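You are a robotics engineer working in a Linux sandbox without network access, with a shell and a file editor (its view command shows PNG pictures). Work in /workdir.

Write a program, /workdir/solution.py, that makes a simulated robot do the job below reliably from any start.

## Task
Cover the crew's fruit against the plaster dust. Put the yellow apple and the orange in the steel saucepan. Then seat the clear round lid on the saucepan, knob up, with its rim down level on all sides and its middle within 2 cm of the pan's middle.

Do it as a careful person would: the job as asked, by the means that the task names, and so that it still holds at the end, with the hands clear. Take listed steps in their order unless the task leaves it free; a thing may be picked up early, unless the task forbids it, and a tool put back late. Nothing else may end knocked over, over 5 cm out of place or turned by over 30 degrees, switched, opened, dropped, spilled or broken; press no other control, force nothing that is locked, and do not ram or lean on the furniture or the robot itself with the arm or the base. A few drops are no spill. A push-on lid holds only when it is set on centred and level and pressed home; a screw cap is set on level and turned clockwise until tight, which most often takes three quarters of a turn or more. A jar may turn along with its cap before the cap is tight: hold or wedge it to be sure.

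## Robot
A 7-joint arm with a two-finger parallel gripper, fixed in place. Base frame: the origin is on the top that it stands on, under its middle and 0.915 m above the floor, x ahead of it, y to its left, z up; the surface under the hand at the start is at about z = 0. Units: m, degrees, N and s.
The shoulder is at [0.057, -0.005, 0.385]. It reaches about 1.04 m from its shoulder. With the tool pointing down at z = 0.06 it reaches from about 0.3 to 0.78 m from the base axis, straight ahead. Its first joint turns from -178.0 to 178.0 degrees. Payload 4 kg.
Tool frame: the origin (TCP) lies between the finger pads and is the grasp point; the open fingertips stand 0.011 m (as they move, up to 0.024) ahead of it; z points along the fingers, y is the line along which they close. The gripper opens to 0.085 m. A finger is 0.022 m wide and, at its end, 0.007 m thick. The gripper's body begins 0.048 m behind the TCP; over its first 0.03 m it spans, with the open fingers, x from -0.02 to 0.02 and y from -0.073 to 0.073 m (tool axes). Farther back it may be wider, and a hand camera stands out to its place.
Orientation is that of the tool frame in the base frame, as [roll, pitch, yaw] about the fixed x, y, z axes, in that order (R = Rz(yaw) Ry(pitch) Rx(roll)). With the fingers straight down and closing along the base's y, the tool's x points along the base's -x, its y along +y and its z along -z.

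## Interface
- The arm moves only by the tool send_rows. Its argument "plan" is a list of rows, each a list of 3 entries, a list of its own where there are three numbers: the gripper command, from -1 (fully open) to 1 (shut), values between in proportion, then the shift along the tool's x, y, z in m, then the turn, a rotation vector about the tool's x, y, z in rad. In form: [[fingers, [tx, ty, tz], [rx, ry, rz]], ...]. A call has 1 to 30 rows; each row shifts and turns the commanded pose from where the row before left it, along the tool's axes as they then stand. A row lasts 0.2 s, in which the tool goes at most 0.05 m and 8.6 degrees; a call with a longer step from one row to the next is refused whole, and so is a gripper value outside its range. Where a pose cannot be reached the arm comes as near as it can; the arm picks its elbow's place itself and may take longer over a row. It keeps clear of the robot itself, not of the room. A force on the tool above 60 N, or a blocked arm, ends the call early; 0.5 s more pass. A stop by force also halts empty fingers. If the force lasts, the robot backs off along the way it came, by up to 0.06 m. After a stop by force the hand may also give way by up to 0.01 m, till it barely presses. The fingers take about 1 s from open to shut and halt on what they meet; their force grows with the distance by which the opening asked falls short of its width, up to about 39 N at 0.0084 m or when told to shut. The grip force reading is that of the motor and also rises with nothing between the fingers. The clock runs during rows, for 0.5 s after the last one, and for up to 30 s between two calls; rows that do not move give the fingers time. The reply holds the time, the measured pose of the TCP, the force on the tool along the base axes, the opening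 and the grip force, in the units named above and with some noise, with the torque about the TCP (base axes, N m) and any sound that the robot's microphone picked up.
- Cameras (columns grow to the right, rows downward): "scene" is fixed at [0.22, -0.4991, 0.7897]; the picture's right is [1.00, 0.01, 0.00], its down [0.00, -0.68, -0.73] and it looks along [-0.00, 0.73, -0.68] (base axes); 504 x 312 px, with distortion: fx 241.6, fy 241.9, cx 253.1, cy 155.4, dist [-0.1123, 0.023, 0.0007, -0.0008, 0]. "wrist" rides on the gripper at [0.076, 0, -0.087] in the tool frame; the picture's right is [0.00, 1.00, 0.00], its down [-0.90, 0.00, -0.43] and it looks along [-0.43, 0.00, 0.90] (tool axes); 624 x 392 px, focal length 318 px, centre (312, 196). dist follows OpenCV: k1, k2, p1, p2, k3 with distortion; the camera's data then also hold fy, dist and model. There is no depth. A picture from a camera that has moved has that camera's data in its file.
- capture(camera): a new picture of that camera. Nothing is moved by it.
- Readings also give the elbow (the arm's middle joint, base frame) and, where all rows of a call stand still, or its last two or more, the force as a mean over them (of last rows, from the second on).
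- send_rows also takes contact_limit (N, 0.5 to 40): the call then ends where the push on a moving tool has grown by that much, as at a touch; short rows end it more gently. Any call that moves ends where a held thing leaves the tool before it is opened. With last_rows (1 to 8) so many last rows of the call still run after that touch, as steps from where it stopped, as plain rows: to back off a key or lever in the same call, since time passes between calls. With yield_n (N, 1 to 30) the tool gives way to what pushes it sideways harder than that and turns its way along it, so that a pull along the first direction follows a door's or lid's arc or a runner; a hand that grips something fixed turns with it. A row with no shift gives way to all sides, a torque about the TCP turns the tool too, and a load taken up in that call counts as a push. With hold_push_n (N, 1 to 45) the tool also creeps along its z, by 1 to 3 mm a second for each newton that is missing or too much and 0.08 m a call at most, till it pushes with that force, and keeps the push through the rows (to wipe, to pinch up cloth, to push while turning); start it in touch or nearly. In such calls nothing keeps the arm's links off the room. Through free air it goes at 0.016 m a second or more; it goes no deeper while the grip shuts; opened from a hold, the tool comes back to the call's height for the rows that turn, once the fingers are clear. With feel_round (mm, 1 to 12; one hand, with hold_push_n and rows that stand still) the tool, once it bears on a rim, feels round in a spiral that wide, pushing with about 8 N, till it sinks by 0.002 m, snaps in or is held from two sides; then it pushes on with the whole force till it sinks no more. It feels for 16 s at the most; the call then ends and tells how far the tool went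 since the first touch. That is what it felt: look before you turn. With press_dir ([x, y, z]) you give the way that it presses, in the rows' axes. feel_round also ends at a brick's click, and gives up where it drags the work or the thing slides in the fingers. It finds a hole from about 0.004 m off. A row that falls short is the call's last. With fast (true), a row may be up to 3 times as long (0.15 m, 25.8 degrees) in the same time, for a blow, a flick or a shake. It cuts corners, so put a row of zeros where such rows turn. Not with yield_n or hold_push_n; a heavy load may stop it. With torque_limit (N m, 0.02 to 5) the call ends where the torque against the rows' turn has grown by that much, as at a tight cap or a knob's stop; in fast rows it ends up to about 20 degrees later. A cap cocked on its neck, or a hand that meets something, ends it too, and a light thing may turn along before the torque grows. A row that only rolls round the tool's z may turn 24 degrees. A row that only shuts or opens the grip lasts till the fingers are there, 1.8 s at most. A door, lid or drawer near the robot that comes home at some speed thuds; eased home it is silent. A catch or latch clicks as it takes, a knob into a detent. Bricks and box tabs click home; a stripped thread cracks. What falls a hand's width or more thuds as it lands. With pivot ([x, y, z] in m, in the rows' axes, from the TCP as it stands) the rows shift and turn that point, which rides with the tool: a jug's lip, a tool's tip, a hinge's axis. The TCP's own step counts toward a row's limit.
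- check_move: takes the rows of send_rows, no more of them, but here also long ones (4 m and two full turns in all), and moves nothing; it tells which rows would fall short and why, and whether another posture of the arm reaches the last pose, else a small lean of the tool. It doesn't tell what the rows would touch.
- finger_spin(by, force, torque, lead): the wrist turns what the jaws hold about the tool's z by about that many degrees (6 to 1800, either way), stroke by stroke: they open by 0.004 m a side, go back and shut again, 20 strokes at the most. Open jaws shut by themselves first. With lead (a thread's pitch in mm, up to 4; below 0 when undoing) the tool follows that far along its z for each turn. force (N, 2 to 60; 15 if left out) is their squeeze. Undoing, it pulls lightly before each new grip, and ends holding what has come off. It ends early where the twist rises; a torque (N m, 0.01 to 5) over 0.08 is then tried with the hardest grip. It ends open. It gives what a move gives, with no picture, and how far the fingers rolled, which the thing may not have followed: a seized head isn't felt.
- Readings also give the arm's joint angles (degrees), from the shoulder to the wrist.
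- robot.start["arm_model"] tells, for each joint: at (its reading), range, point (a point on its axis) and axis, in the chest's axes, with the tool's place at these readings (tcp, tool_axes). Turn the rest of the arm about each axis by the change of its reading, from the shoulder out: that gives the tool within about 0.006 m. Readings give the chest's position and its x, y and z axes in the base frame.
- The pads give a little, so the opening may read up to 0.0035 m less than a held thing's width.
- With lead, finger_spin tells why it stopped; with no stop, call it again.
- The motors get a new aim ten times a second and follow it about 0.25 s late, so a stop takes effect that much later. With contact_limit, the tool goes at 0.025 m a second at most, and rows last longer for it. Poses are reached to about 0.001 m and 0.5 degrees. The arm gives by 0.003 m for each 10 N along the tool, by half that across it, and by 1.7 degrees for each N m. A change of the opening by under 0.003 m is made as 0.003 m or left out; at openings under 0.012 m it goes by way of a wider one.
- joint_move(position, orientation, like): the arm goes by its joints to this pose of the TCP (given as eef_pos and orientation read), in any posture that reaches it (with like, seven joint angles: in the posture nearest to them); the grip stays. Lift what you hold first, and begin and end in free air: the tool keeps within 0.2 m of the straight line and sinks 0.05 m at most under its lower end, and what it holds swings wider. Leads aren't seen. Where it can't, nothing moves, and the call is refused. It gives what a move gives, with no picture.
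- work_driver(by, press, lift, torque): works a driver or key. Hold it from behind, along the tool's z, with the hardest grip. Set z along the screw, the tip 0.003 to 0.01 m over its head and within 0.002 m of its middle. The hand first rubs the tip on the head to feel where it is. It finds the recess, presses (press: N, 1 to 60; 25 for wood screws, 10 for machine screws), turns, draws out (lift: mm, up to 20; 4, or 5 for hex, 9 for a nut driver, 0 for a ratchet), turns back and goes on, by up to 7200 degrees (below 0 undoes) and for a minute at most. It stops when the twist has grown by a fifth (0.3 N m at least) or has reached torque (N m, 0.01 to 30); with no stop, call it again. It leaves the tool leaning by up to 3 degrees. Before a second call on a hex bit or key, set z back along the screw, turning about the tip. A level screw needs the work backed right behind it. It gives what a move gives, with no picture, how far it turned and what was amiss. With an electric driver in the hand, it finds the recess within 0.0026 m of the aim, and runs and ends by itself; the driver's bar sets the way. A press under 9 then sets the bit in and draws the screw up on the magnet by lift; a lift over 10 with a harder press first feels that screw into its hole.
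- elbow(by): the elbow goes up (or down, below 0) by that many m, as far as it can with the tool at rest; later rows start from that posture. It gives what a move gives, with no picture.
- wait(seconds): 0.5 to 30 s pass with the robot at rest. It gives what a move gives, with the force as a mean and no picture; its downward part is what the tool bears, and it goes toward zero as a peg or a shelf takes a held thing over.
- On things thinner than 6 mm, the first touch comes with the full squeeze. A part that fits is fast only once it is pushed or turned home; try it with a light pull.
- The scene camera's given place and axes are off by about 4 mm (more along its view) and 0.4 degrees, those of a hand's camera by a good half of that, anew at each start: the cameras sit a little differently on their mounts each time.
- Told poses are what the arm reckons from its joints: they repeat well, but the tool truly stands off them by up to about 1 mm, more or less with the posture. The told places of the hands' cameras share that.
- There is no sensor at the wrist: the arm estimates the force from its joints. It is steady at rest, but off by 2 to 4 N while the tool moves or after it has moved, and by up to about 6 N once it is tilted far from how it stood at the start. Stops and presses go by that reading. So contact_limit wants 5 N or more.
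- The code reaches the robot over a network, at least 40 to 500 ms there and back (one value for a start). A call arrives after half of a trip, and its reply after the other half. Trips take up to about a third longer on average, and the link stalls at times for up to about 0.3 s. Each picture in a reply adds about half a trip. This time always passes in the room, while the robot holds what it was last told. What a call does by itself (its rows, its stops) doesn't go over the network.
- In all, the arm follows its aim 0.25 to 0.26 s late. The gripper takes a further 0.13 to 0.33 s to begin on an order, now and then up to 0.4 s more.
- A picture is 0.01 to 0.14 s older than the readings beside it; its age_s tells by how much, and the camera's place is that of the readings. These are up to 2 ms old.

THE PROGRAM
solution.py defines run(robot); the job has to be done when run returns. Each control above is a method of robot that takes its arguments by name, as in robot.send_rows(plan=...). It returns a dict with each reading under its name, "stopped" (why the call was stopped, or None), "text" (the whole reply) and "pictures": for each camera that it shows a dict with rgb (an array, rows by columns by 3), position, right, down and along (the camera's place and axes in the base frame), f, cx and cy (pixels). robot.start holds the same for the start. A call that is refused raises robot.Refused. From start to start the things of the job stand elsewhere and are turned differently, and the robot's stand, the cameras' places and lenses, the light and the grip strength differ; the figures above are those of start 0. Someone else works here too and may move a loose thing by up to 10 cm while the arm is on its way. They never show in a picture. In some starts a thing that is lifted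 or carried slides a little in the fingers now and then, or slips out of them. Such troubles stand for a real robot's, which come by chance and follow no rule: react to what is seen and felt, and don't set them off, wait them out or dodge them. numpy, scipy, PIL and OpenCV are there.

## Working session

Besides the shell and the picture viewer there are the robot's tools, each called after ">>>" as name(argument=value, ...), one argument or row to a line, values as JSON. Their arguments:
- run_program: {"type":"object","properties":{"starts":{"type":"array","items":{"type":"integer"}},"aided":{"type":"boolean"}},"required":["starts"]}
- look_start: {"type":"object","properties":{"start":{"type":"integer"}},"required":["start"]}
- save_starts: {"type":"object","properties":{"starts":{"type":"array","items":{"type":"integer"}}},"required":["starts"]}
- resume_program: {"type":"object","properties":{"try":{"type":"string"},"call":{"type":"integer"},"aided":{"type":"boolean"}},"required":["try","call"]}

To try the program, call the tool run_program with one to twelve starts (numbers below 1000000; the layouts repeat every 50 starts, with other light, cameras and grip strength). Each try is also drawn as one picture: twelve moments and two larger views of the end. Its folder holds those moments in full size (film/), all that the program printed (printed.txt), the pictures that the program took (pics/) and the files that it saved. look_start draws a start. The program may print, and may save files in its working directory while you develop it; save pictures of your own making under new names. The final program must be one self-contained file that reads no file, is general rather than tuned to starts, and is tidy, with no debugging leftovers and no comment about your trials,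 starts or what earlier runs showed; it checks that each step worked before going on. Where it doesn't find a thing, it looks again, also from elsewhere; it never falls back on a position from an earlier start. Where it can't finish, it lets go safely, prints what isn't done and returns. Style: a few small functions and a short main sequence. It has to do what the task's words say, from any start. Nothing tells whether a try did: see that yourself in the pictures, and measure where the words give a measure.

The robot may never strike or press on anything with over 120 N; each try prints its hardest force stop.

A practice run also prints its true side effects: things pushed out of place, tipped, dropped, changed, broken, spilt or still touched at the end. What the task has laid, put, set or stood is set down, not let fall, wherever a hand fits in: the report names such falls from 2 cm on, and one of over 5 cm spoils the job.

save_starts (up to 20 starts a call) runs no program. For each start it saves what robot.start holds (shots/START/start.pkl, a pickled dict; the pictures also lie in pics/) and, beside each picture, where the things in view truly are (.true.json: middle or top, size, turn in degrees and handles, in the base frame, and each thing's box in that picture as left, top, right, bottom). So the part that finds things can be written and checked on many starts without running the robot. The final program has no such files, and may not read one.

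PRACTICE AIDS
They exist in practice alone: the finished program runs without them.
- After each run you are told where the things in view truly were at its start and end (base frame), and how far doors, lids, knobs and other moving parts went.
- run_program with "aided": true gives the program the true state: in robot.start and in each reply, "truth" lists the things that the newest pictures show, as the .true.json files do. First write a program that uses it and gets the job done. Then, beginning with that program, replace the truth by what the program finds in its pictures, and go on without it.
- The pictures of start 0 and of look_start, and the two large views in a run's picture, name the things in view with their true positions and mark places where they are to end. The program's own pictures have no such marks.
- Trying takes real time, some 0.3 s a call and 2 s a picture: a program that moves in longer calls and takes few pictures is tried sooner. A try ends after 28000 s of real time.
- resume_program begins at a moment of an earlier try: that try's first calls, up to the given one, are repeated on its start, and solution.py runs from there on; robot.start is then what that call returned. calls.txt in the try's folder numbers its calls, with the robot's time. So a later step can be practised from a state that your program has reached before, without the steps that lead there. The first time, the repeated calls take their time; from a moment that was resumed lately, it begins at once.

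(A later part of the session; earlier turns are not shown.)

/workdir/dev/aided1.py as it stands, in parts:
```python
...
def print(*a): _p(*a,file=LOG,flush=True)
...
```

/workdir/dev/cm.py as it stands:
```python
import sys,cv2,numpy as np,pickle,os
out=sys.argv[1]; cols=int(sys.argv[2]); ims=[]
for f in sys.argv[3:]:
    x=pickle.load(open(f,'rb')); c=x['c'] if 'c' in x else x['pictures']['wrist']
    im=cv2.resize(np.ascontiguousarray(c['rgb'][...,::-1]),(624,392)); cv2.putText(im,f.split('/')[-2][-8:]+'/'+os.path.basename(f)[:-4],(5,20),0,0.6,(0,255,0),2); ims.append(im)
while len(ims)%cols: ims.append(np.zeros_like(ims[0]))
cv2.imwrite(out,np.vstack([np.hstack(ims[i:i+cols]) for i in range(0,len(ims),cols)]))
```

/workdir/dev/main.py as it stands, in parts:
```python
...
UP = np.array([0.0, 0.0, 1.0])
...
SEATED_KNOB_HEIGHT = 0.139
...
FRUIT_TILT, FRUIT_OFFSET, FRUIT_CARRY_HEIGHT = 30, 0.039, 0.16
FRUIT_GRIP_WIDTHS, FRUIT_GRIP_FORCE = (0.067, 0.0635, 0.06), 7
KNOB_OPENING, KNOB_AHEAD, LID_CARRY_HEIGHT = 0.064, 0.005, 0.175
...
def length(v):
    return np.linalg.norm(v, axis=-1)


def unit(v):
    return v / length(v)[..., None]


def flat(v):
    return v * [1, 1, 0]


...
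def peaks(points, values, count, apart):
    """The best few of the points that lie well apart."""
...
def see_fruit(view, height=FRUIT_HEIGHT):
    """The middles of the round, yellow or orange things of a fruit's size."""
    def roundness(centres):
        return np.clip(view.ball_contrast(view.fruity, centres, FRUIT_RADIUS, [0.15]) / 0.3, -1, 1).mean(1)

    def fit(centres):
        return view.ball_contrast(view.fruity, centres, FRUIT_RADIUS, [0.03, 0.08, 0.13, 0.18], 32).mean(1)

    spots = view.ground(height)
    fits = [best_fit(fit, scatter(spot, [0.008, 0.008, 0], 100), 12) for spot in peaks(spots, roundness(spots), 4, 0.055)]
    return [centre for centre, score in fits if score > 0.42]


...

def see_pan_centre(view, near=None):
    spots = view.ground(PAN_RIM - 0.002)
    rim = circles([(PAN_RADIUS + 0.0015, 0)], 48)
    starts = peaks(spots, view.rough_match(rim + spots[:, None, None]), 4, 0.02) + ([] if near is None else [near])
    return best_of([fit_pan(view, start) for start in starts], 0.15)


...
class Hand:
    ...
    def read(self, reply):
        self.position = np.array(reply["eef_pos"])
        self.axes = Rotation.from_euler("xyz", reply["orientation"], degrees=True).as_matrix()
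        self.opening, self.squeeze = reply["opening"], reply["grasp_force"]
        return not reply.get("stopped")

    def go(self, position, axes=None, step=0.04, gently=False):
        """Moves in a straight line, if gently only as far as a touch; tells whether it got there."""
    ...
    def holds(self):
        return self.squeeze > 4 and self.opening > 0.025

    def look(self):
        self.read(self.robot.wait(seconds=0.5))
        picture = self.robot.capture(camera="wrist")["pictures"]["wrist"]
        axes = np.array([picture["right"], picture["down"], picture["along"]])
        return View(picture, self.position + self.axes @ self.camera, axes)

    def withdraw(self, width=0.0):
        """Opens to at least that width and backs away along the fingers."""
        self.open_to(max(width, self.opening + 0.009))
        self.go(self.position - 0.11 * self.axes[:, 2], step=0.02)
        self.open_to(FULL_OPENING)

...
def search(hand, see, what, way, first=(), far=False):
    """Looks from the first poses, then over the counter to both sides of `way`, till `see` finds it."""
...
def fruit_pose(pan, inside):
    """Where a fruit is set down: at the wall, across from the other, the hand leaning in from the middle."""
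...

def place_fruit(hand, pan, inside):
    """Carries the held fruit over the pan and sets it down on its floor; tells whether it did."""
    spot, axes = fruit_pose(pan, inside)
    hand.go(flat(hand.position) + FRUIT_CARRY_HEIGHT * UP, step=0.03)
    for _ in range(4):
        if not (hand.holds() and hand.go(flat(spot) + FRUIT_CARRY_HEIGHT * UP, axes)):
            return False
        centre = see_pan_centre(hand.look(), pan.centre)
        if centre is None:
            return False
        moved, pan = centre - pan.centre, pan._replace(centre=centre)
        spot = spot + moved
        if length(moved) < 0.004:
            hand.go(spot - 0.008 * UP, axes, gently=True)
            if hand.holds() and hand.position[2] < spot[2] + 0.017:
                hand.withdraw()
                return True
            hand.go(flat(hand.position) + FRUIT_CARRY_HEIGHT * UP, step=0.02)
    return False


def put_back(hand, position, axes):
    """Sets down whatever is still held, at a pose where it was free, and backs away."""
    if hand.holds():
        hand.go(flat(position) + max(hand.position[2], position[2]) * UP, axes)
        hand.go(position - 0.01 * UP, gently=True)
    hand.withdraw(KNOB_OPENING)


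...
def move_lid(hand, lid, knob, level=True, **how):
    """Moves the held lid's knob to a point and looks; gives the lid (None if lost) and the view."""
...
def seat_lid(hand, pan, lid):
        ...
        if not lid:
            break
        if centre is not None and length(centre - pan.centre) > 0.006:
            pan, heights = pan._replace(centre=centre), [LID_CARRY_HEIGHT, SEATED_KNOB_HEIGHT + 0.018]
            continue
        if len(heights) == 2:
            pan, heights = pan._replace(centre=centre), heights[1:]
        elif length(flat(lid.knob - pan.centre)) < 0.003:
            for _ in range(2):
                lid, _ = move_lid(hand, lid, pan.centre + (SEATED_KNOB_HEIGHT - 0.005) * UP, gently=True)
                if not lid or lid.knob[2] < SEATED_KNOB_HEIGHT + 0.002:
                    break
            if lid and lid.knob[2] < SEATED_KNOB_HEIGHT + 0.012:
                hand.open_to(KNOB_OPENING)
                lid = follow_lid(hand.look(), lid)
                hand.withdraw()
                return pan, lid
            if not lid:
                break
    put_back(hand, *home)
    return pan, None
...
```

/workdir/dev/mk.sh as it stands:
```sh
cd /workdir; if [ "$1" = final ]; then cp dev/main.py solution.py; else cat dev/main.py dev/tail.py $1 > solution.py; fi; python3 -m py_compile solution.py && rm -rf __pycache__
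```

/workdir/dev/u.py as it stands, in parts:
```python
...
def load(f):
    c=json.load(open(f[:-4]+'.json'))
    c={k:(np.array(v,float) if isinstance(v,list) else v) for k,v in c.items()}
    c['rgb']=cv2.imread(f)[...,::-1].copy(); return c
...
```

```bash
cd /workdir && cat > dev/lg.sh <<'E'
sed -e "s/stopped in row \([0-9]*\): the force on the tool changed.*/TOUCH/; s/[']//g; s/, /,/g; s/  */ /g; s/\[ /[/g; s/ \]/]/g; s/0\.\([0-9]\)/.\1/g" "$@"
E
bash dev/lg.sh runs/010_start1/log.txt | grep -v " wait " | cut -c1-200 | head -120
```

```text
 = camera_shift [.0015 .0003 -.0042]
1 search>look_from join [.4429,-.2167,.3994] F [.4,-2.2,.7] o .0851 .0 [-36 3 -6 110 0 41 0] t 7.8 
 cap 1 ple[.878,.1,.033] pan[.4,.0,.005] nge[.847,-.039,.036] lid[.64,.02,.029]
 = see_pan_centre [.6133 -.0107 0.] [.21,.19,.16,.15]
 = see_pan None
4 search>look_from join [.583,-.2949,.36] F [.6,-.9,-.6] o .0851 .2 [-19 20 13 108 -26 12 25] t 11.8 
 cap 2 ple[.878,.1,.033] pan[.4,.0,.005] nge[.847,-.039,.036] lid[.64,.02,.029]
 = see_pan_centre [.8748 -.2531 0.] [.16,.16,.14,.1]
 = see_pan None
7 search>look_from join [.4944,-.0723,.4002] F [.1,-1.0,-1.1] o .0851 .1 [-25 3 -16 110 1 41 -1] t 15.8 
 cap 3 ple[.878,.1,.033] pan[.4,.0,.005] nge[.847,-.039,.036] lid[.64,.02,.029]
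 = see_pan_centre [.3991 -.0007 0.] [.33,.16,.11,.07]
 = see_pan Pan [.3991 -.0007 0.] -.5
10 survey_pan>search>look_from join [.3993,-.031,.2996] F [1.3,-.3,1.1] o .0851 .0 [-36 20 -14 111 -21 62 124] t 24.6 
 cap 4 ple[.878,.1,.033] pan[.4,.0,.005] nge[.847,-.039,.036] lid[.64,.02,.029]
 = see_pan_centre [.4001 -.0005 0.] [.37,.36,.11,.09]
 = see_pan Pan [.4001 -.0005 0.] .0
 = see_fruit ()
13 loose_fruit>search>look_from join [.6598,-.0005,.3601] F [1.5,-.6,-1.3] o .0851 .1 [12 20 15 108 -29 12 27] t 32.1 
 cap 5 ple[.878,.1,.033] pan[.4,.0,.005] nge[.847,-.039,.036] lid[.64,.02,.029]
 = see_fruit ([.8766 .0994 .035],[.8456 -.0391 .035])
 = choose ([.8456 -.0391 .035],yaw -3 tilt 30)
16 take_fruit>go send [.7815,-.0361,.1477] F [.7,-2.6,.6] o .0851 .0 [4 54 13 80 -31 18 24] t 35.7 
 cap 6 ple[.878,.1,.033] pan[.4,.0,.005] nge[.847,-.039,.036] lid[.64,.02,.029]
 = see_fruit ([.8774 .0983 .035],[.8466 -.039 .035],[.8819 .1033 .035])
19 take_fruit>go send [.8175,-.0375,.0872] F [.7,-1.3,-1.6] o .0851 .1 [3 64 12 71 -31 18 24] t 38.4 
 cap 7 ple[.878,.1,.033] pan[.4,.0,.005] nge[.847,-.039,.036] lid[.64,.02,.029]
 = see_fruit ([.8471 -.0392 .035],[.8774 .0924 .035])
22 take_fruit>go send [.8464,-.0392,.0347] F [.5,-.2,.8] o .0851 .1 [2 72 12 61 -31 19 22] t 43.0 
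 cap 8 ple[.878,.1,.033] pan[.4,.0,.005] nge[.847,-.039,.036] lid[.64,.02,.029]
 = see_fruit ([.8484 -.039 .035])
25 take_fruit>open_to send [.8465,-.0391,.0361] F [-.5,.0,2.1] o .0712 9.8 [2 72 12 61 -31 19 22] t 45.7 
 = take_fruit True
 = choose ([.4001 .0385 .04],yaw 90 tilt 30)
27 place_fruit>go send [.8476,-.0392,.1588] F [-.5,-1.7,-1.5] o .0712 9.8 [4 61 17 61 -28 31 18] t 48.7 
28 place_fruit>go send [.3999,.0382,.1595] F [1.4,-.8,-.7] o .0705 7.9 [-50 46 -45 123 4 28 100] t 51.9 
 cap 9 ple[.878,.1,.033] pan[.4,.0,.005] nge[.4,.039,.158]1 lid[.64,.02,.029]
 = see_pan_centre None [.14,.13,.08,.06,.06]
 = place_fruit False
31 put_back>go send [.8464,-.0368,.1595] F [.4,-1.8,-1.3] o .0705 8.4 [5 61 17 62 -28 30 18] t 57.5 
32 put_back>go send [.8476,-.0389,.0369] F [.7,.2,-2.5] o .0699 7.7 [2 72 12 60 -29 20 21] t 63.7 TOUCH
33 put_back>withdraw>open_to send [.8466,-.0384,.0359] F [.1,-.8,1.4] o .0788 .1 [2 72 12 61 -29 20 21] t 65.7 
35 put_back>withdraw>go send [.7915,-.0363,.1321] F [-.5,-1.4,-.1] o .0788 .1 [2 56 10 78 -27 18 22] t 68.7 
36 put_back>withdraw>open_to send [.7918,-.0363,.132] F [-.5,-1.4,-.1] o .0851 .0 [2 57 10 78 -27 18 22] t 7.0 
38 survey_pan>search>look_from>go send [.7911,-.0363,.2999] F [1.3,-1.8,.0] o .0851 .0 [6 44 18 70 -22 39 15] t 72.7 
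39 survey_pan>search>look_from join [.3999,-.0302,.3001] F [-.3,-1.8,.1] o .0851 .0 [-35 20 -13 111 -21 62 125] t 79.0 
 cap 10 ple[.878,.1,.033] pan[.4,.0,.005] nge[.846,-.037,.036] lid[.64,.02,.029]
 = see_pan_centre [.4002 -.0003 0.] [.37,.37,.37,.13]
 = see_pan Pan [.4002 -.0003 0.] .0
 = see_fruit ()
42 loose_fruit>search>look_from join [.6603,-.0008,.36] F [.4,-.8,-.9] o .0851 .1 [10 20 14 108 -28 12 27] t 86.6 
 cap 11 ple[.878,.1,.033] pan[.4,.0,.005] nge[.846,-.037,.036] lid[.64,.02,.029]
 = see_fruit ([.8762 .099 .035],[.8448 -.0377 .035])
 = choose ([.8448 -.0377 .035],yaw -3 tilt 30)
45 take_fruit>go send [.7788,-.0355,.1469] F [.5,-1.2,.4] o .0851 .1 [4 54 13 80 -30 18 24] t 9.1 
 cap 12 ple[.878,.1,.033] pan[.4,.0,.005] nge[.846,-.037,.036] lid[.64,.02,.029]
 = see_fruit ([.8775 .0979 .035],[.8464 -.0371 .035],[.8768 .0971 .035])
48 take_fruit>go send [.8164,-.0348,.087] F [.8,-.7,1.2] o .0851 .0 [3 64 11 71 -30 18 23] t 92.8 
 cap 13 ple[.878,.1,.033] pan[.4,.0,.005] nge[.846,-.037,.036] lid[.64,.02,.029]
 = see_fruit ([.8465 -.0369 .035],[.8771 .0943 .035])
51 take_fruit>go send [.8459,-.0375,.0344] F [.7,-1.3,-.3] o .0851 .0 [3 72 13 61 -30 20 21] t 97.4 
 cap 14 ple[.878,.1,.033] pan[.4,.0,.005] nge[.846,-.037,.036] lid[.64,.02,.029]
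 = see_fruit ([.8481 -.0365 .035])
54 take_fruit>open_to send [.8459,-.0374,.0352] F [-.6,-1.0,1.0] o .0705 8.8 [3 72 13 61 -30 20 21] t 10.1 
 = take_fruit True
 = choose ([.4002 .0387 .04],yaw 90 tilt 30)
56 place_fruit>go send [.8461,-.0372,.1592] F [-.2,-1.1,-3.1] o .0705 7.9 [5 61 17 62 -27 30 17] t 103.0 
57 place_fruit>go send [.4001,.0396,.1607] F [.4,-.9,-.5] o .0705 8.2 [-50 47 -45 122 3 29 101] t 106.4 
 cap 15 ple[.878,.1,.033] pan[.4,.0,.005] nge[.4,.041,.161] lid[.64,.02,.029]
 = see_pan_centre None [.1,.1,.09,.06,.05]
 = place_fruit False
60 put_back>go send [.8466,-.0371,.1613] F [.7,-1.7,-3.1] o .0699 7.2 [5 61 17 62 -27 30 17] t 111.3 
61 put_back>go send [.8444,-.0373,.0402] F [.3,-1.7,-2.5] o .0699 7.0 [2 71 12 62 -28 19 20] t 117.3 TOUCH
62 put_back>withdraw>open_to send [.8444,-.0382,.0405] F [.4,-1.9,-1.1] o .0788 .0 [2 71 11 62 -28 19 21] t 118.7 
64 put_back>withdraw>go send [.7883,-.0353,.1346] F [-.4,-1.3,.2] o .0788 .0 [3 56 10 79 -26 17 22] t 121.7 
65 put_back>withdraw>open_to send [.7895,-.0353,.1348] F [-.1,-1.4,-.2] o .0851 .0 [3 56 10 78 -26 17 22] t 122.8 
67 survey_pan>search>look_from>go send [.7904,-.0348,.3006] F [1.6,-.2,.8] o .0851 .1 [7 44 18 71 -21 38 14] t 125.6 
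68 survey_pan>search>look_from join [.4001,-.0306,.2998] F [1.1,-1.7,.5] o .0851 .1 [-34 19 -11 111 -22 62 126] t 131.9 
 cap 16 ple[.878,.1,.033] pan[.4,.0,.005] nge[.845,-.036,.036] lid[.64,.02,.029]
 = see_pan_centre [.4002 -.0005 0.] [.37,.37,.37,.11]
 = see_pan Pan [.4002 -.0005 0.] .0
 = see_fruit ()
71 loose_fruit>search>look_from join [.66,-.0013,.3593] F [.0,-1.0,1.6] o .0851 .0 [11 20 15 108 -29 12 27] t 139.5 
 cap 17 ple[.878,.1,.033] pan[.4,.0,.005] nge[.845,-.036,.036] lid[.64,.02,.029]
 = see_fruit ([.8758 .0993 .035],[.8432 -.0356 .035])
 = choose ([.8432 -.0356 .035],yaw -3 tilt 30)
74 take_fruit>go send [.7787,-.0324,.1476] F [.2,-1.5,-.2] o .0851 .0 [4 54 12 81 -31 18 25] t 143.1 
 cap 18 ple[.878,.1,.033] pan[.4,.0,.005] nge[.845,-.036,.036] lid[.64,.02,.029]
 = see_fruit ([.8773 .0986 .035],[.8448 -.0355 .035])
77 take_fruit>go send [.8146,-.0339,.0866] F [-.4,-.2,-1.0] o .0851 .1 [4 64 12 71 -30 18 23] t 145.7 
 cap 19 ple[.878,.1,.033] pan[.4,.0,.005] nge[.845,-.036,.036] lid[.64,.02,.029]
 = see_fruit ([.845 -.0352 .035],[.8772 .0938 .035])
80 take_fruit>go send [.8449,-.0353,.035] F [-.5,-1.0,.6] o .0851 .0 [3 72 12 61 -30 20 22] t 15.2 
 cap 20 ple[.878,.1,.033] pan[.4,.0,.005] nge[.845,-.036,.036] lid[.64,.02,.029]
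 = see_fruit ([.8464 -.0353 .035])
83 take_fruit>open_to send [.8454,-.0354,.0358] F [-1.3,-1.0,1.5] o .0709 8.5 [3 72 12 61 -30 20 22] t 152.8 
 = take_fruit True
 = choose ([.4003 .0385 .04],yaw 90 tilt 30)
85 place_fruit>go send [.8449,-.0353,.1595] F [.2,-.8,-2.6] o .0705 8.0 [4 61 17 62 -27 30 18] t 155.8 
86 place_fruit>go send [.4008,.0403,.1586] F [1.3,-1.7,-1.0] o .0699 7.2 [-50 47 -45 123 4 28 100] t 159.2 
 cap 21 ple[.878,.1,.033] pan[.4,.0,.005] nge[.401,.038,.152]7 lid[.64,.02,.029]
 = see_pan_centre None [.14,.14,.14,.08,.07]
 = place_fruit False
89 put_back>go send [.8456,-.0351,.1591] F [.7,-.7,-1.6] o .0699 7.6 [4 61 15 62 -25 30 16] t 164.1 
90 put_back>go send [.8482,-.0357,.0436] F [.3,-.6,-1.9] o .0699 7.6 [1 71 10 61 -26 19 19] t 17.1 TOUCH
91 put_back>withdraw>open_to send [.8484,-.0354,.0439] F [.1,.0,-.4] o .0788 .2 [1 71 10 61 -26 19 19] t 171.3 
93 put_back>withdraw>go send [.7923,-.0343,.1379] F [1.0,-.3,.2] o .0788 .2 [2 56 9 78 -24 17 20] t 174.4 
94 put_back>withdraw>open_to send [.7924,-.0344,.1379] F [1.0,-.3,.1] o .0851 .1 [2 56 9 78 -24 17 20] t 175.7 
96 survey_pan>search>look_from>go send [.7925,-.0339,.3003] F [.3,-1.4,-.1] o .0851 .0 [5 43 16 71 -20 37 14] t 178.5 
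97 survey_pan>search>look_from join [.3999,-.0301,.3002] F [.9,.4,.3] o .0851 .0 [-35 20 -12 111 -22 62 125] t 184.8 
 cap 22 ple[.878,.1,.033] pan[.4,.0,.005] nge[.848,-.033,.036] lid[.64,.02,.029]
 = see_pan_centre [.4002 -.0003 0.] [.37,.37,.37,.12]
 = see_pan Pan [.4002 -.0003 0.] .0
 = see_fruit ()
100 loose_fruit>search>look_from join [.6594,-.0002,.3595] F [.5,-.1,.2] o .0851 .2 [11 20 15 108 -29 12 27] t 192.3 
 cap 23 ple[.878,.1,.033] pan[.4,.0,.005] nge[.848,-.033,.036] lid[.64,.02,.029]
 = see_fruit ([.8463 -.0324 .035],[.8761 .0996 .035])
 = choose ([.8463 -.0324 .035],yaw -2 tilt 30)
103 take_fruit>go send [.7832,-.0313,.148] F [-.2,-2.2,.9] o .0851 .0 [4 54 13 80 -30 18 24] t 195.9 
 cap 24 ple[.878,.1,.033] pan[.4,.0,.005] nge[.848,-.033,.036] lid[.64,.02,.029]
```

```bash
cd /workdir && python3 dev/cm.py dev/v.png 3 runs/010_start1/cap{01,04,05,09,15}.pkl runs/010_start12/cap{16,17,18,19}.pkl; bash dev/lg.sh runs/010_start12/log.txt | grep -v " wait " | cut -c1-170 | tail -75
```

```text
 = see_fruit ([.6553 -.687 .035])
99 take_fruit>go send [.6289,-.6563,.0802] F [.9,.1,-1.8] o .0853 .2 [-46 75 10 51 -30 14 22] t 217.8 
 cap 23 ple[.313,-.258,.038] pan[.283,-.283,.005] nge[.656,-.686,.036] lid[.467,-.438,.029]
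 = see_fruit ([.6548 -.6879 .035])
102 take_fruit>go send [.6552,-.6885,.0352] F [.9,1.0,-.5] o .0853 .1 [-46 88 18 29 -29 23 13] t 223.6 
 cap 24 ple[.313,-.258,.038] pan[.283,-.283,.005] nge[.656,-.686,.036] lid[.467,-.438,.029]
 = see_fruit ([.6565 -.6898 .035],[.656 -.6898 .035])
105 take_fruit>open_to send [.6553,-.688,.0357] F [1.2,.9,2.7] o .0716 13.2 [-46 88 17 29 -29 23 13] t 228.3 
 = take_fruit True
 = choose ([.2512 -.3066 .04],yaw -143 tilt 30)
107 place_fruit>go send [.6557,-.689,.1602] F [1.7,-.5,-2.6] o .0716 12.3 [-45 75 18 34 -27 30 12] t 232.4 
108 place_fruit>go send [.2521,-.3056,.158] F [.8,-1.1,-2.4] o .0716 12.3 [10 61 71 121 -41 41 -62] t 237.0 
 cap 25 ple[.313,-.258,.038] pan[.283,-.283,.005] nge[.253,-.305,.159]11 lid[.467,-.438,.029]
 = see_pan_centre [.2824 -.2831 0.] [.16,.16,.16,.07,.03]
111 place_fruit>go send [.251,-.3057,.041] F [.2,-.7,-2.1] o .0713 12.6 [3 72 55 120 -56 29 -58] t 245.6 TOUCH
112 place_fruit>withdraw>open_to send [.251,-.3055,.0413] F [-.4,.0,-.4] o .0806 .8 [3 71 55 120 -56 29 -58] t 247.1 
114 place_fruit>withdraw>go send [.2959,-.273,.1368] F [.9,-.7,-1.4] o .0806 .0 [16 64 70 117 -42 46 -70] t 25.8 
115 place_fruit>withdraw>open_to send [.2957,-.2732,.1363] F [1.2,-.2,-1.2] o .0853 .0 [15 65 70 117 -42 46 -70] t 252.3 
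 = place_fruit True
117 survey_pan>search>look_from>go send [.2955,-.2726,.3006] F [1.2,-.9,-.8] o .0853 .2 [24 51 89 110 -24 65 -71] t 255.6 
118 survey_pan>search>look_from join [.3056,-.2655,.2997] F [.4,-2.3,-.5] o .0853 .1 [-19 21 12 108 21 62 -123] t 26.1 
 cap 26 ple[.313,-.257,.038] pan[.283,-.283,.005] nge[.256,-.301,.041]2 lid[.467,-.438,.029]
 = see_pan_centre [.2826 -.2828 0.] [.41,.41,.12,.12]
 = see_pan Pan [.2826 -.2828 0.] -45.5
 = see_fruit ([.2557 -.302 .04],[.3145 -.2579 .04])
121 find_lid>search>look_from join [.4768,-.452,.2992] F [.2,-.4,-.4] o .0853 .1 [-55 48 -13 55 5 78 86] t 274.3 
 cap 27 ple[.313,-.257,.038] pan[.283,-.283,.005] nge[.256,-.301,.041]2 lid[.467,-.438,.029]
 = see_lid Lid c=[.4663 -.4392 .029] tilt .0 [.35,.13,.06]
 = choose ([.4681 -.4376 .0574],yaw 43 tilt -28)
124 take_lid>open_to send [.4767,-.452,.2993] F [.2,-.4,-.4] o .0644 .1 [-55 48 -13 55 5 78 86] t 278.2 
126 take_lid>go send [.5079,-.4014,.1609] F [.8,-.6,.0] o .0644 .3 [-27 59 3 62 25 70 61] t 281.5 
 cap 28 ple[.313,-.257,.038] pan[.283,-.283,.005] nge[.256,-.301,.041]2 lid[.467,-.438,.029]
 = follow_lid Lid c=[.4666 -.4383 .03] tilt .4 [.37]
 = seated False
129 take_lid>go send [.487,-.4189,.1069] F [1.3,-.9,-.1] o .0644 .1 [-29 63 4 65 26 63 60] t 285.4 
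 cap 29 ple[.313,-.257,.038] pan[.283,-.283,.005] nge[.256,-.301,.041]2 lid[.467,-.438,.029]
 = follow_lid Lid c=[.4664 -.4386 .0297] tilt .4 [.36]
 = seated False
132 take_lid>go send [.4677,-.4373,.0587] F [.9,-.7,-.3] o .0644 .0 [-31 67 5 66 27 57 59] t 291.2 
 cap 30 ple[.313,-.257,.038] pan[.283,-.283,.005] nge[.256,-.301,.041]2 lid[.467,-.438,.029]
 = follow_lid Lid c=[.4663 -.4388 .0293] tilt .3 [.27]
 = seated False
135 take_lid>open_to send [.4686,-.4367,.0586] F [.6,.5,1.7] o .0407 28.3 [-31 67 5 66 27 57 59] t 296.4 
137 lift_lid>move_lid>go send [.4678,-.4367,.0614] F [.2,-.3,-3.3] o .0407 28.1 [-31 67 5 66 27 57 59] t 298.9 
 cap 31 ple[.313,-.257,.038] pan[.283,-.283,.005] nge[.256,-.301,.041]2 lid[.466,-.438,.033]
 = follow_lid Lid c=[.466 -.4385 .033] tilt .5 [.27]
140 lift_lid>move_lid>go send [.5321,-.3766,.0894] F [.7,-.9,-4.1] o .0407 28.4 [-24 67 4 59 25 67 56] t 303.2 
 cap 32 ple[.313,-.257,.038] pan[.283,-.283,.005] nge[.256,-.301,.041]2 lid[.531,-.378,.06]
 = follow_lid Lid c=[.5306 -.3783 .0604] tilt .3 [.25]
143 lift_lid>move_lid>go send [.5318,-.3756,.1797] F [.5,-.7,-5.0] o .0407 28.4 [-24 60 3 58 24 75 60] t 307.6 
 cap 33 ple[.313,-.257,.038] pan[.283,-.283,.005] nge[.256,-.301,.041]2 lid[.53,-.377,.15]
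 = follow_lid Lid c=[.5302 -.3774 .1502] tilt .4 [.2]
146 seat_lid>move_lid>go send [.2839,-.2814,.181] F [.7,-.3,-3.1] o .0407 28.7 [-23 34 9 119 34 41 44] t 312.8 
 cap 34 ple[.313,-.257,.038] pan[.283,-.283,.005] nge[.256,-.301,.041]2 lid[.282,-.283,.151]
 = follow_lid Lid c=[.2823 -.2832 .1511] tilt .1 [.22]
 = see_pan_centre [.2823 -.2838 0.] [.26,.26,.13,.11,.11]
149 seat_lid>move_lid>go send [.2831,-.2816,.1619] F [.4,-.3,-4.4] o .0407 29.3 [-22 37 9 120 36 38 42] t 316.5 
 cap 35 ple[.313,-.257,.038] pan[.283,-.283,.005] nge[.256,-.301,.041]2 lid[.282,-.284,.133]
 = follow_lid Lid c=[.282 -.2839 .1327] tilt .7 [.23]
 = see_pan_centre [.2826 -.2832 0.] [.19,.19,.19,.09,.09]
152 seat_lid>move_lid>go send [.2839,-.2828,.1475] F [1.3,-.4,-4.5] o .0407 28.4 [-22 39 10 120 36 36 41] t 321.1 TOUCH
 cap 36 ple[.313,-.257,.038] pan[.283,-.283,.005] nge[.256,-.301,.041]2 lid[.282,-.284,.118]
 = follow_lid Lid c=[.2821 -.2838 .1184] tilt .9 [.23]
155 seat_lid>move_lid>go send [.284,-.2823,.1452] F [.6,.0,-3.5] o .0407 28.7 [-22 39 10 120 36 36 40] t 324.9 TOUCH
 cap 37 ple[.313,-.257,.038] pan[.283,-.283,.005] nge[.256,-.301,.041]1 lid[.282,-.284,.116]
 = follow_lid Lid c=[.282 -.284 .1157] tilt .9 [.24]
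158 seat_lid>open_to send [.284,-.2823,.1453] F [.2,.0,-.7] o .0637 .0 [-22 39 10 120 36 36 40] t 329.0 
 cap 38 ple[.313,-.257,.038] pan[.283,-.283,.005] nge[.256,-.3,.041]1 lid[.282,-.284,.116]
 = follow_lid Lid c=[.2819 -.2839 .1153] tilt .8 [.25]
162 seat_lid>withdraw>open_to send [.2839,-.2823,.1452] F [.3,.0,-.8] o .0727 .0 [-22 39 10 120 36 36 40] t 334.4 
164 seat_lid>withdraw>go send [.322,-.2467,.2422] F [.7,-1.4,-1.2] o .0727 .1 [-19 28 5 112 28 56 46] t 337.9 
165 seat_lid>withdraw>open_to send [.3218,-.247,.2419] F [.9,-1.3,-1.0] o .0853 .0 [-19 28 5 112 28 56 46] t 339.4 
 = seated True
167 go send [.3216,-.2473,.3002] F [1.3,-.3,-.9] o .0853 .0 [-19 22 4 108 26 65 51] t 342.3 
END 342.3 caps 38 calls 167 cpu 10
```

View /workdir/dev/v.png

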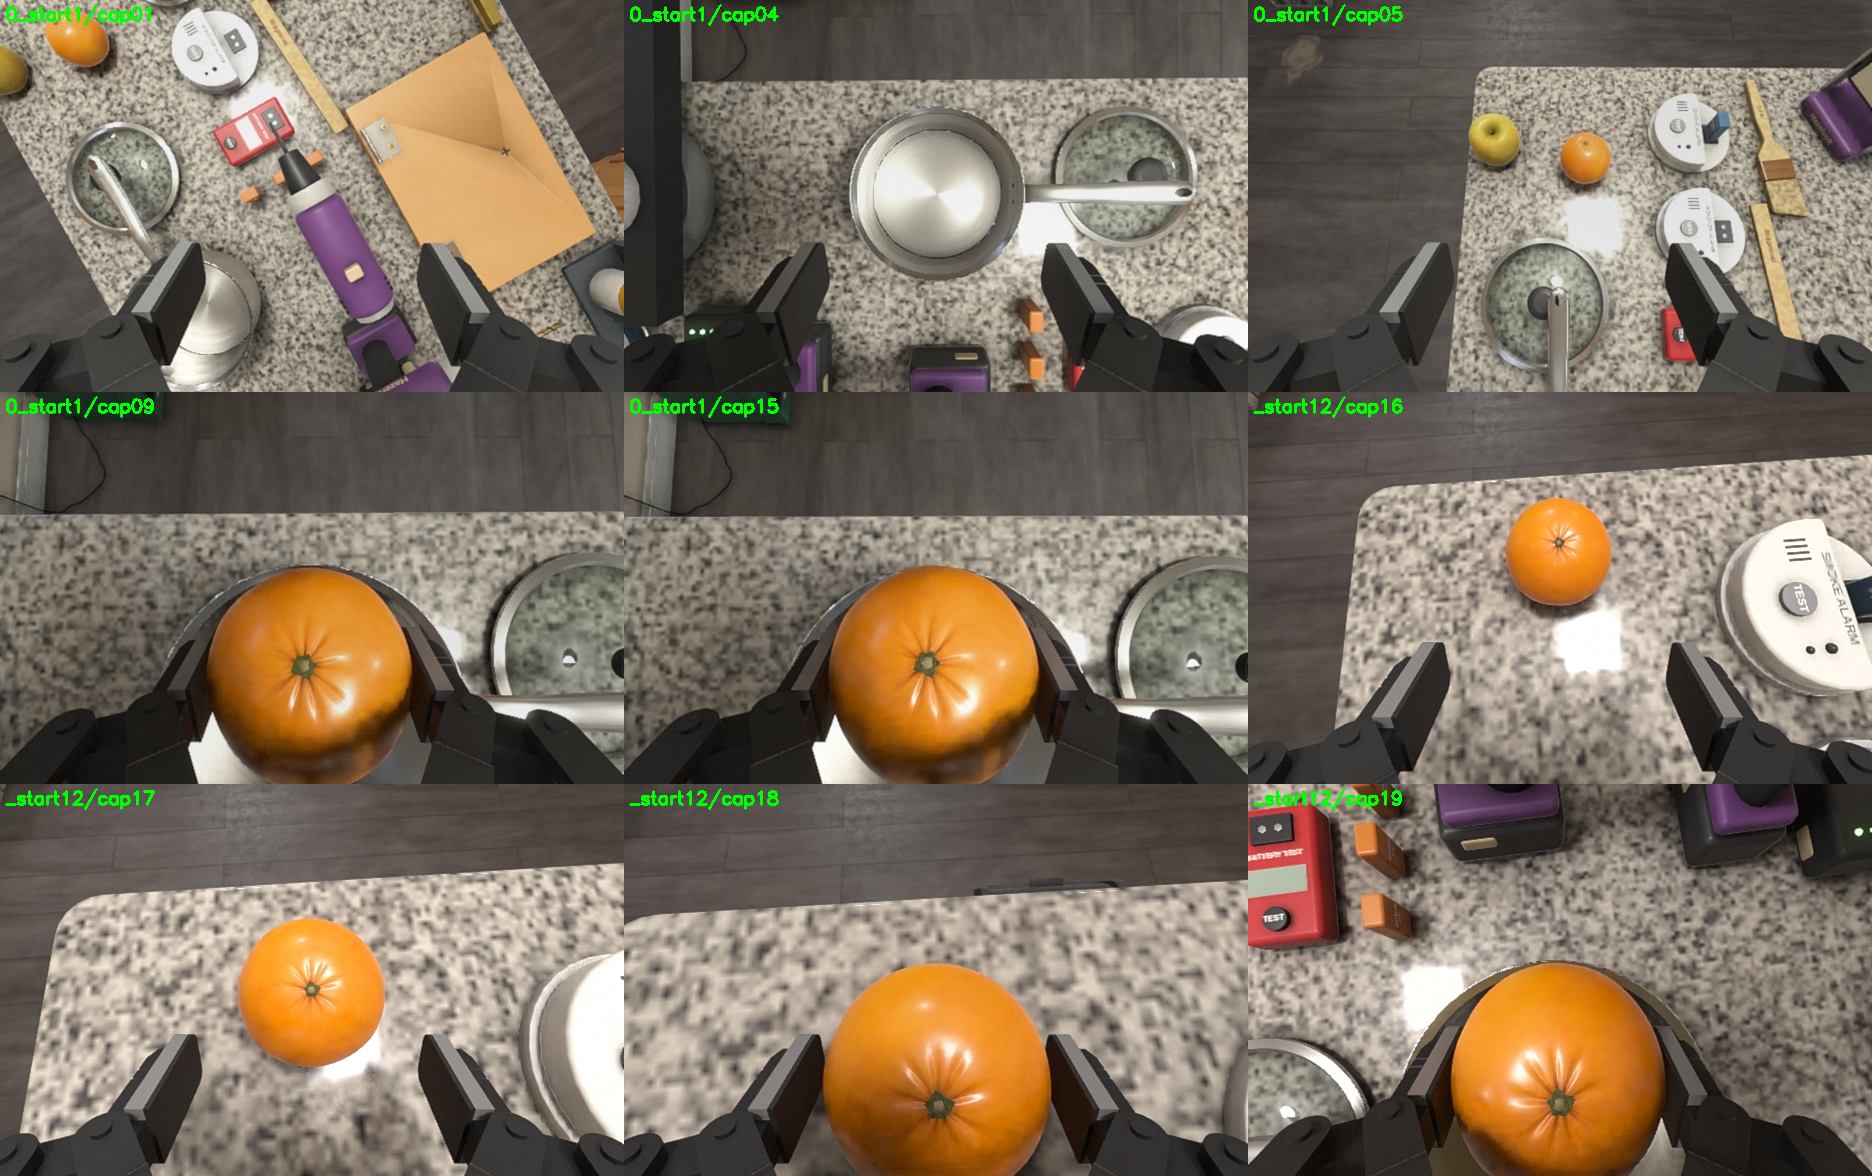

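```bash
cd /workdir && python3 - <<'E'
s=open('dev/main.py').read()
def rep(a,b):
    global s
    assert s.count(a)==1,(s.count(a),a); s=s.replace(a,b)
rep('''    return [centre for centre, score in fits if score > 0.42]
''','''    centres, scores = (np.array(column) for column in zip(*fits))
    return peaks(centres[scores > 0.42], scores[scores > 0.42], 2, 0.06)
''')
rep('''def see_pan_centre(view, near=None):''','''def see_pan_centre(view, near=None):
    """The pan's middle; when it is known to be near some point, it may be half hidden."""''')
rep("for start in starts], 0.15)","for start in starts], 0.25 if near is None else 0.14)")
rep("FRUIT_GRIP_WIDTHS, FRUIT_GRIP_FORCE = (0.067, 0.0635, 0.06), 7","FRUIT_GRIP_WIDTHS, FRUIT_GRIP_FORCE = (0.066, 0.0625, 0.059), 9")
a=s.index("def place_fruit"); b=s.index("def put_back")
s=s[:a]+'''def place_fruit(hand, pan, inside):
    """Carries the held fruit over the pan and sets it down on its floor; tells whether it did."""
    spot, axes = fruit_pose(pan, inside)
    for _ in range(4):
        hand.go(flat(hand.position) + FRUIT_CARRY_HEIGHT * UP, step=0.03)
        lookout = pan.centre - 0.025 * unit(flat(axes[:, 0])) + FRUIT_CARRY_HEIGHT * UP
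        if not (hand.holds() and hand.go(lookout, axes)):
            return False
        centre = see_pan_centre(hand.look(), pan.centre)
        if centre is None:
            return False
        moved, pan = centre - pan.centre, pan._replace(centre=centre)
        spot = spot + moved
        if length(moved) < 0.01 and hand.go(flat(spot) + (FRUIT_CARRY_HEIGHT - 0.01) * UP, axes):
            hand.go(spot - 0.008 * UP, axes, gently=True)
            if hand.holds() and hand.position[2] < spot[2] + 0.017:
                hand.withdraw()
                return True
    return False


'''+s[b:]
rep('''            for _ in range(2):
                lid, _ = move_lid(hand, lid, pan.centre + (SEATED_KNOB_HEIGHT - 0.005) * UP, gently=True)
                if not lid or lid.knob[2] < SEATED_KNOB_HEIGHT + 0.002:
                    break
''','''            lid, _ = move_lid(hand, lid, pan.centre + (SEATED_KNOB_HEIGHT - 0.005) * UP, gently=True)
            if lid and lid.knob[2] < SEATED_KNOB_HEIGHT + 0.005:
                lid, _ = move_lid(hand, lid, pan.centre + (SEATED_KNOB_HEIGHT - 0.0015) * UP)
''')
open('dev/main.py','w').write(s)
E
cat > dev/sm.py <<'E'
import sys,re,glob,pickle,numpy as np
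# one line a try from the logs
for d in sys.argv[1:]:
    L=open(d+'/log.txt').read().split('\n'); c=lambda p:sum(p in l for l in L)
    caps=sorted(glob.glob(d+'/cap*.pkl'),key=lambda f:int(re.findall(r'cap(\d+)',f)[0])); T={}
    for f in caps[-4:]:
        for t in pickle.load(open(f,'rb'))['truth']: T[t['name']+('' if 'centre' in t else '_top')]=t
    g=[float(re.search(r' o \S+ (\S+)',l).group(1)) for l in L if 'take_fruit>open_to' in l and ' wait ' in l]
    lid=[l for l in L if 'follow_lid' in l][-1:] or ['']
    print(d[5:],L[-2],'| grips',g,'takeF',c('take_fruit False'),'placeF',c('place_fruit False'),'lidgrips',c('take_lid>open_to send')//2,'left',c('held thing left'),'putback',c('put_back>withdraw>go'),'ref',c('REFUSED'),'|',lid[0][21:], T.get('saucepan lid',{}).get('centre'),T.get('saucepan lid',{}).get('tilt'))
E
bash dev/mk.sh
```

```text
(no output)
```

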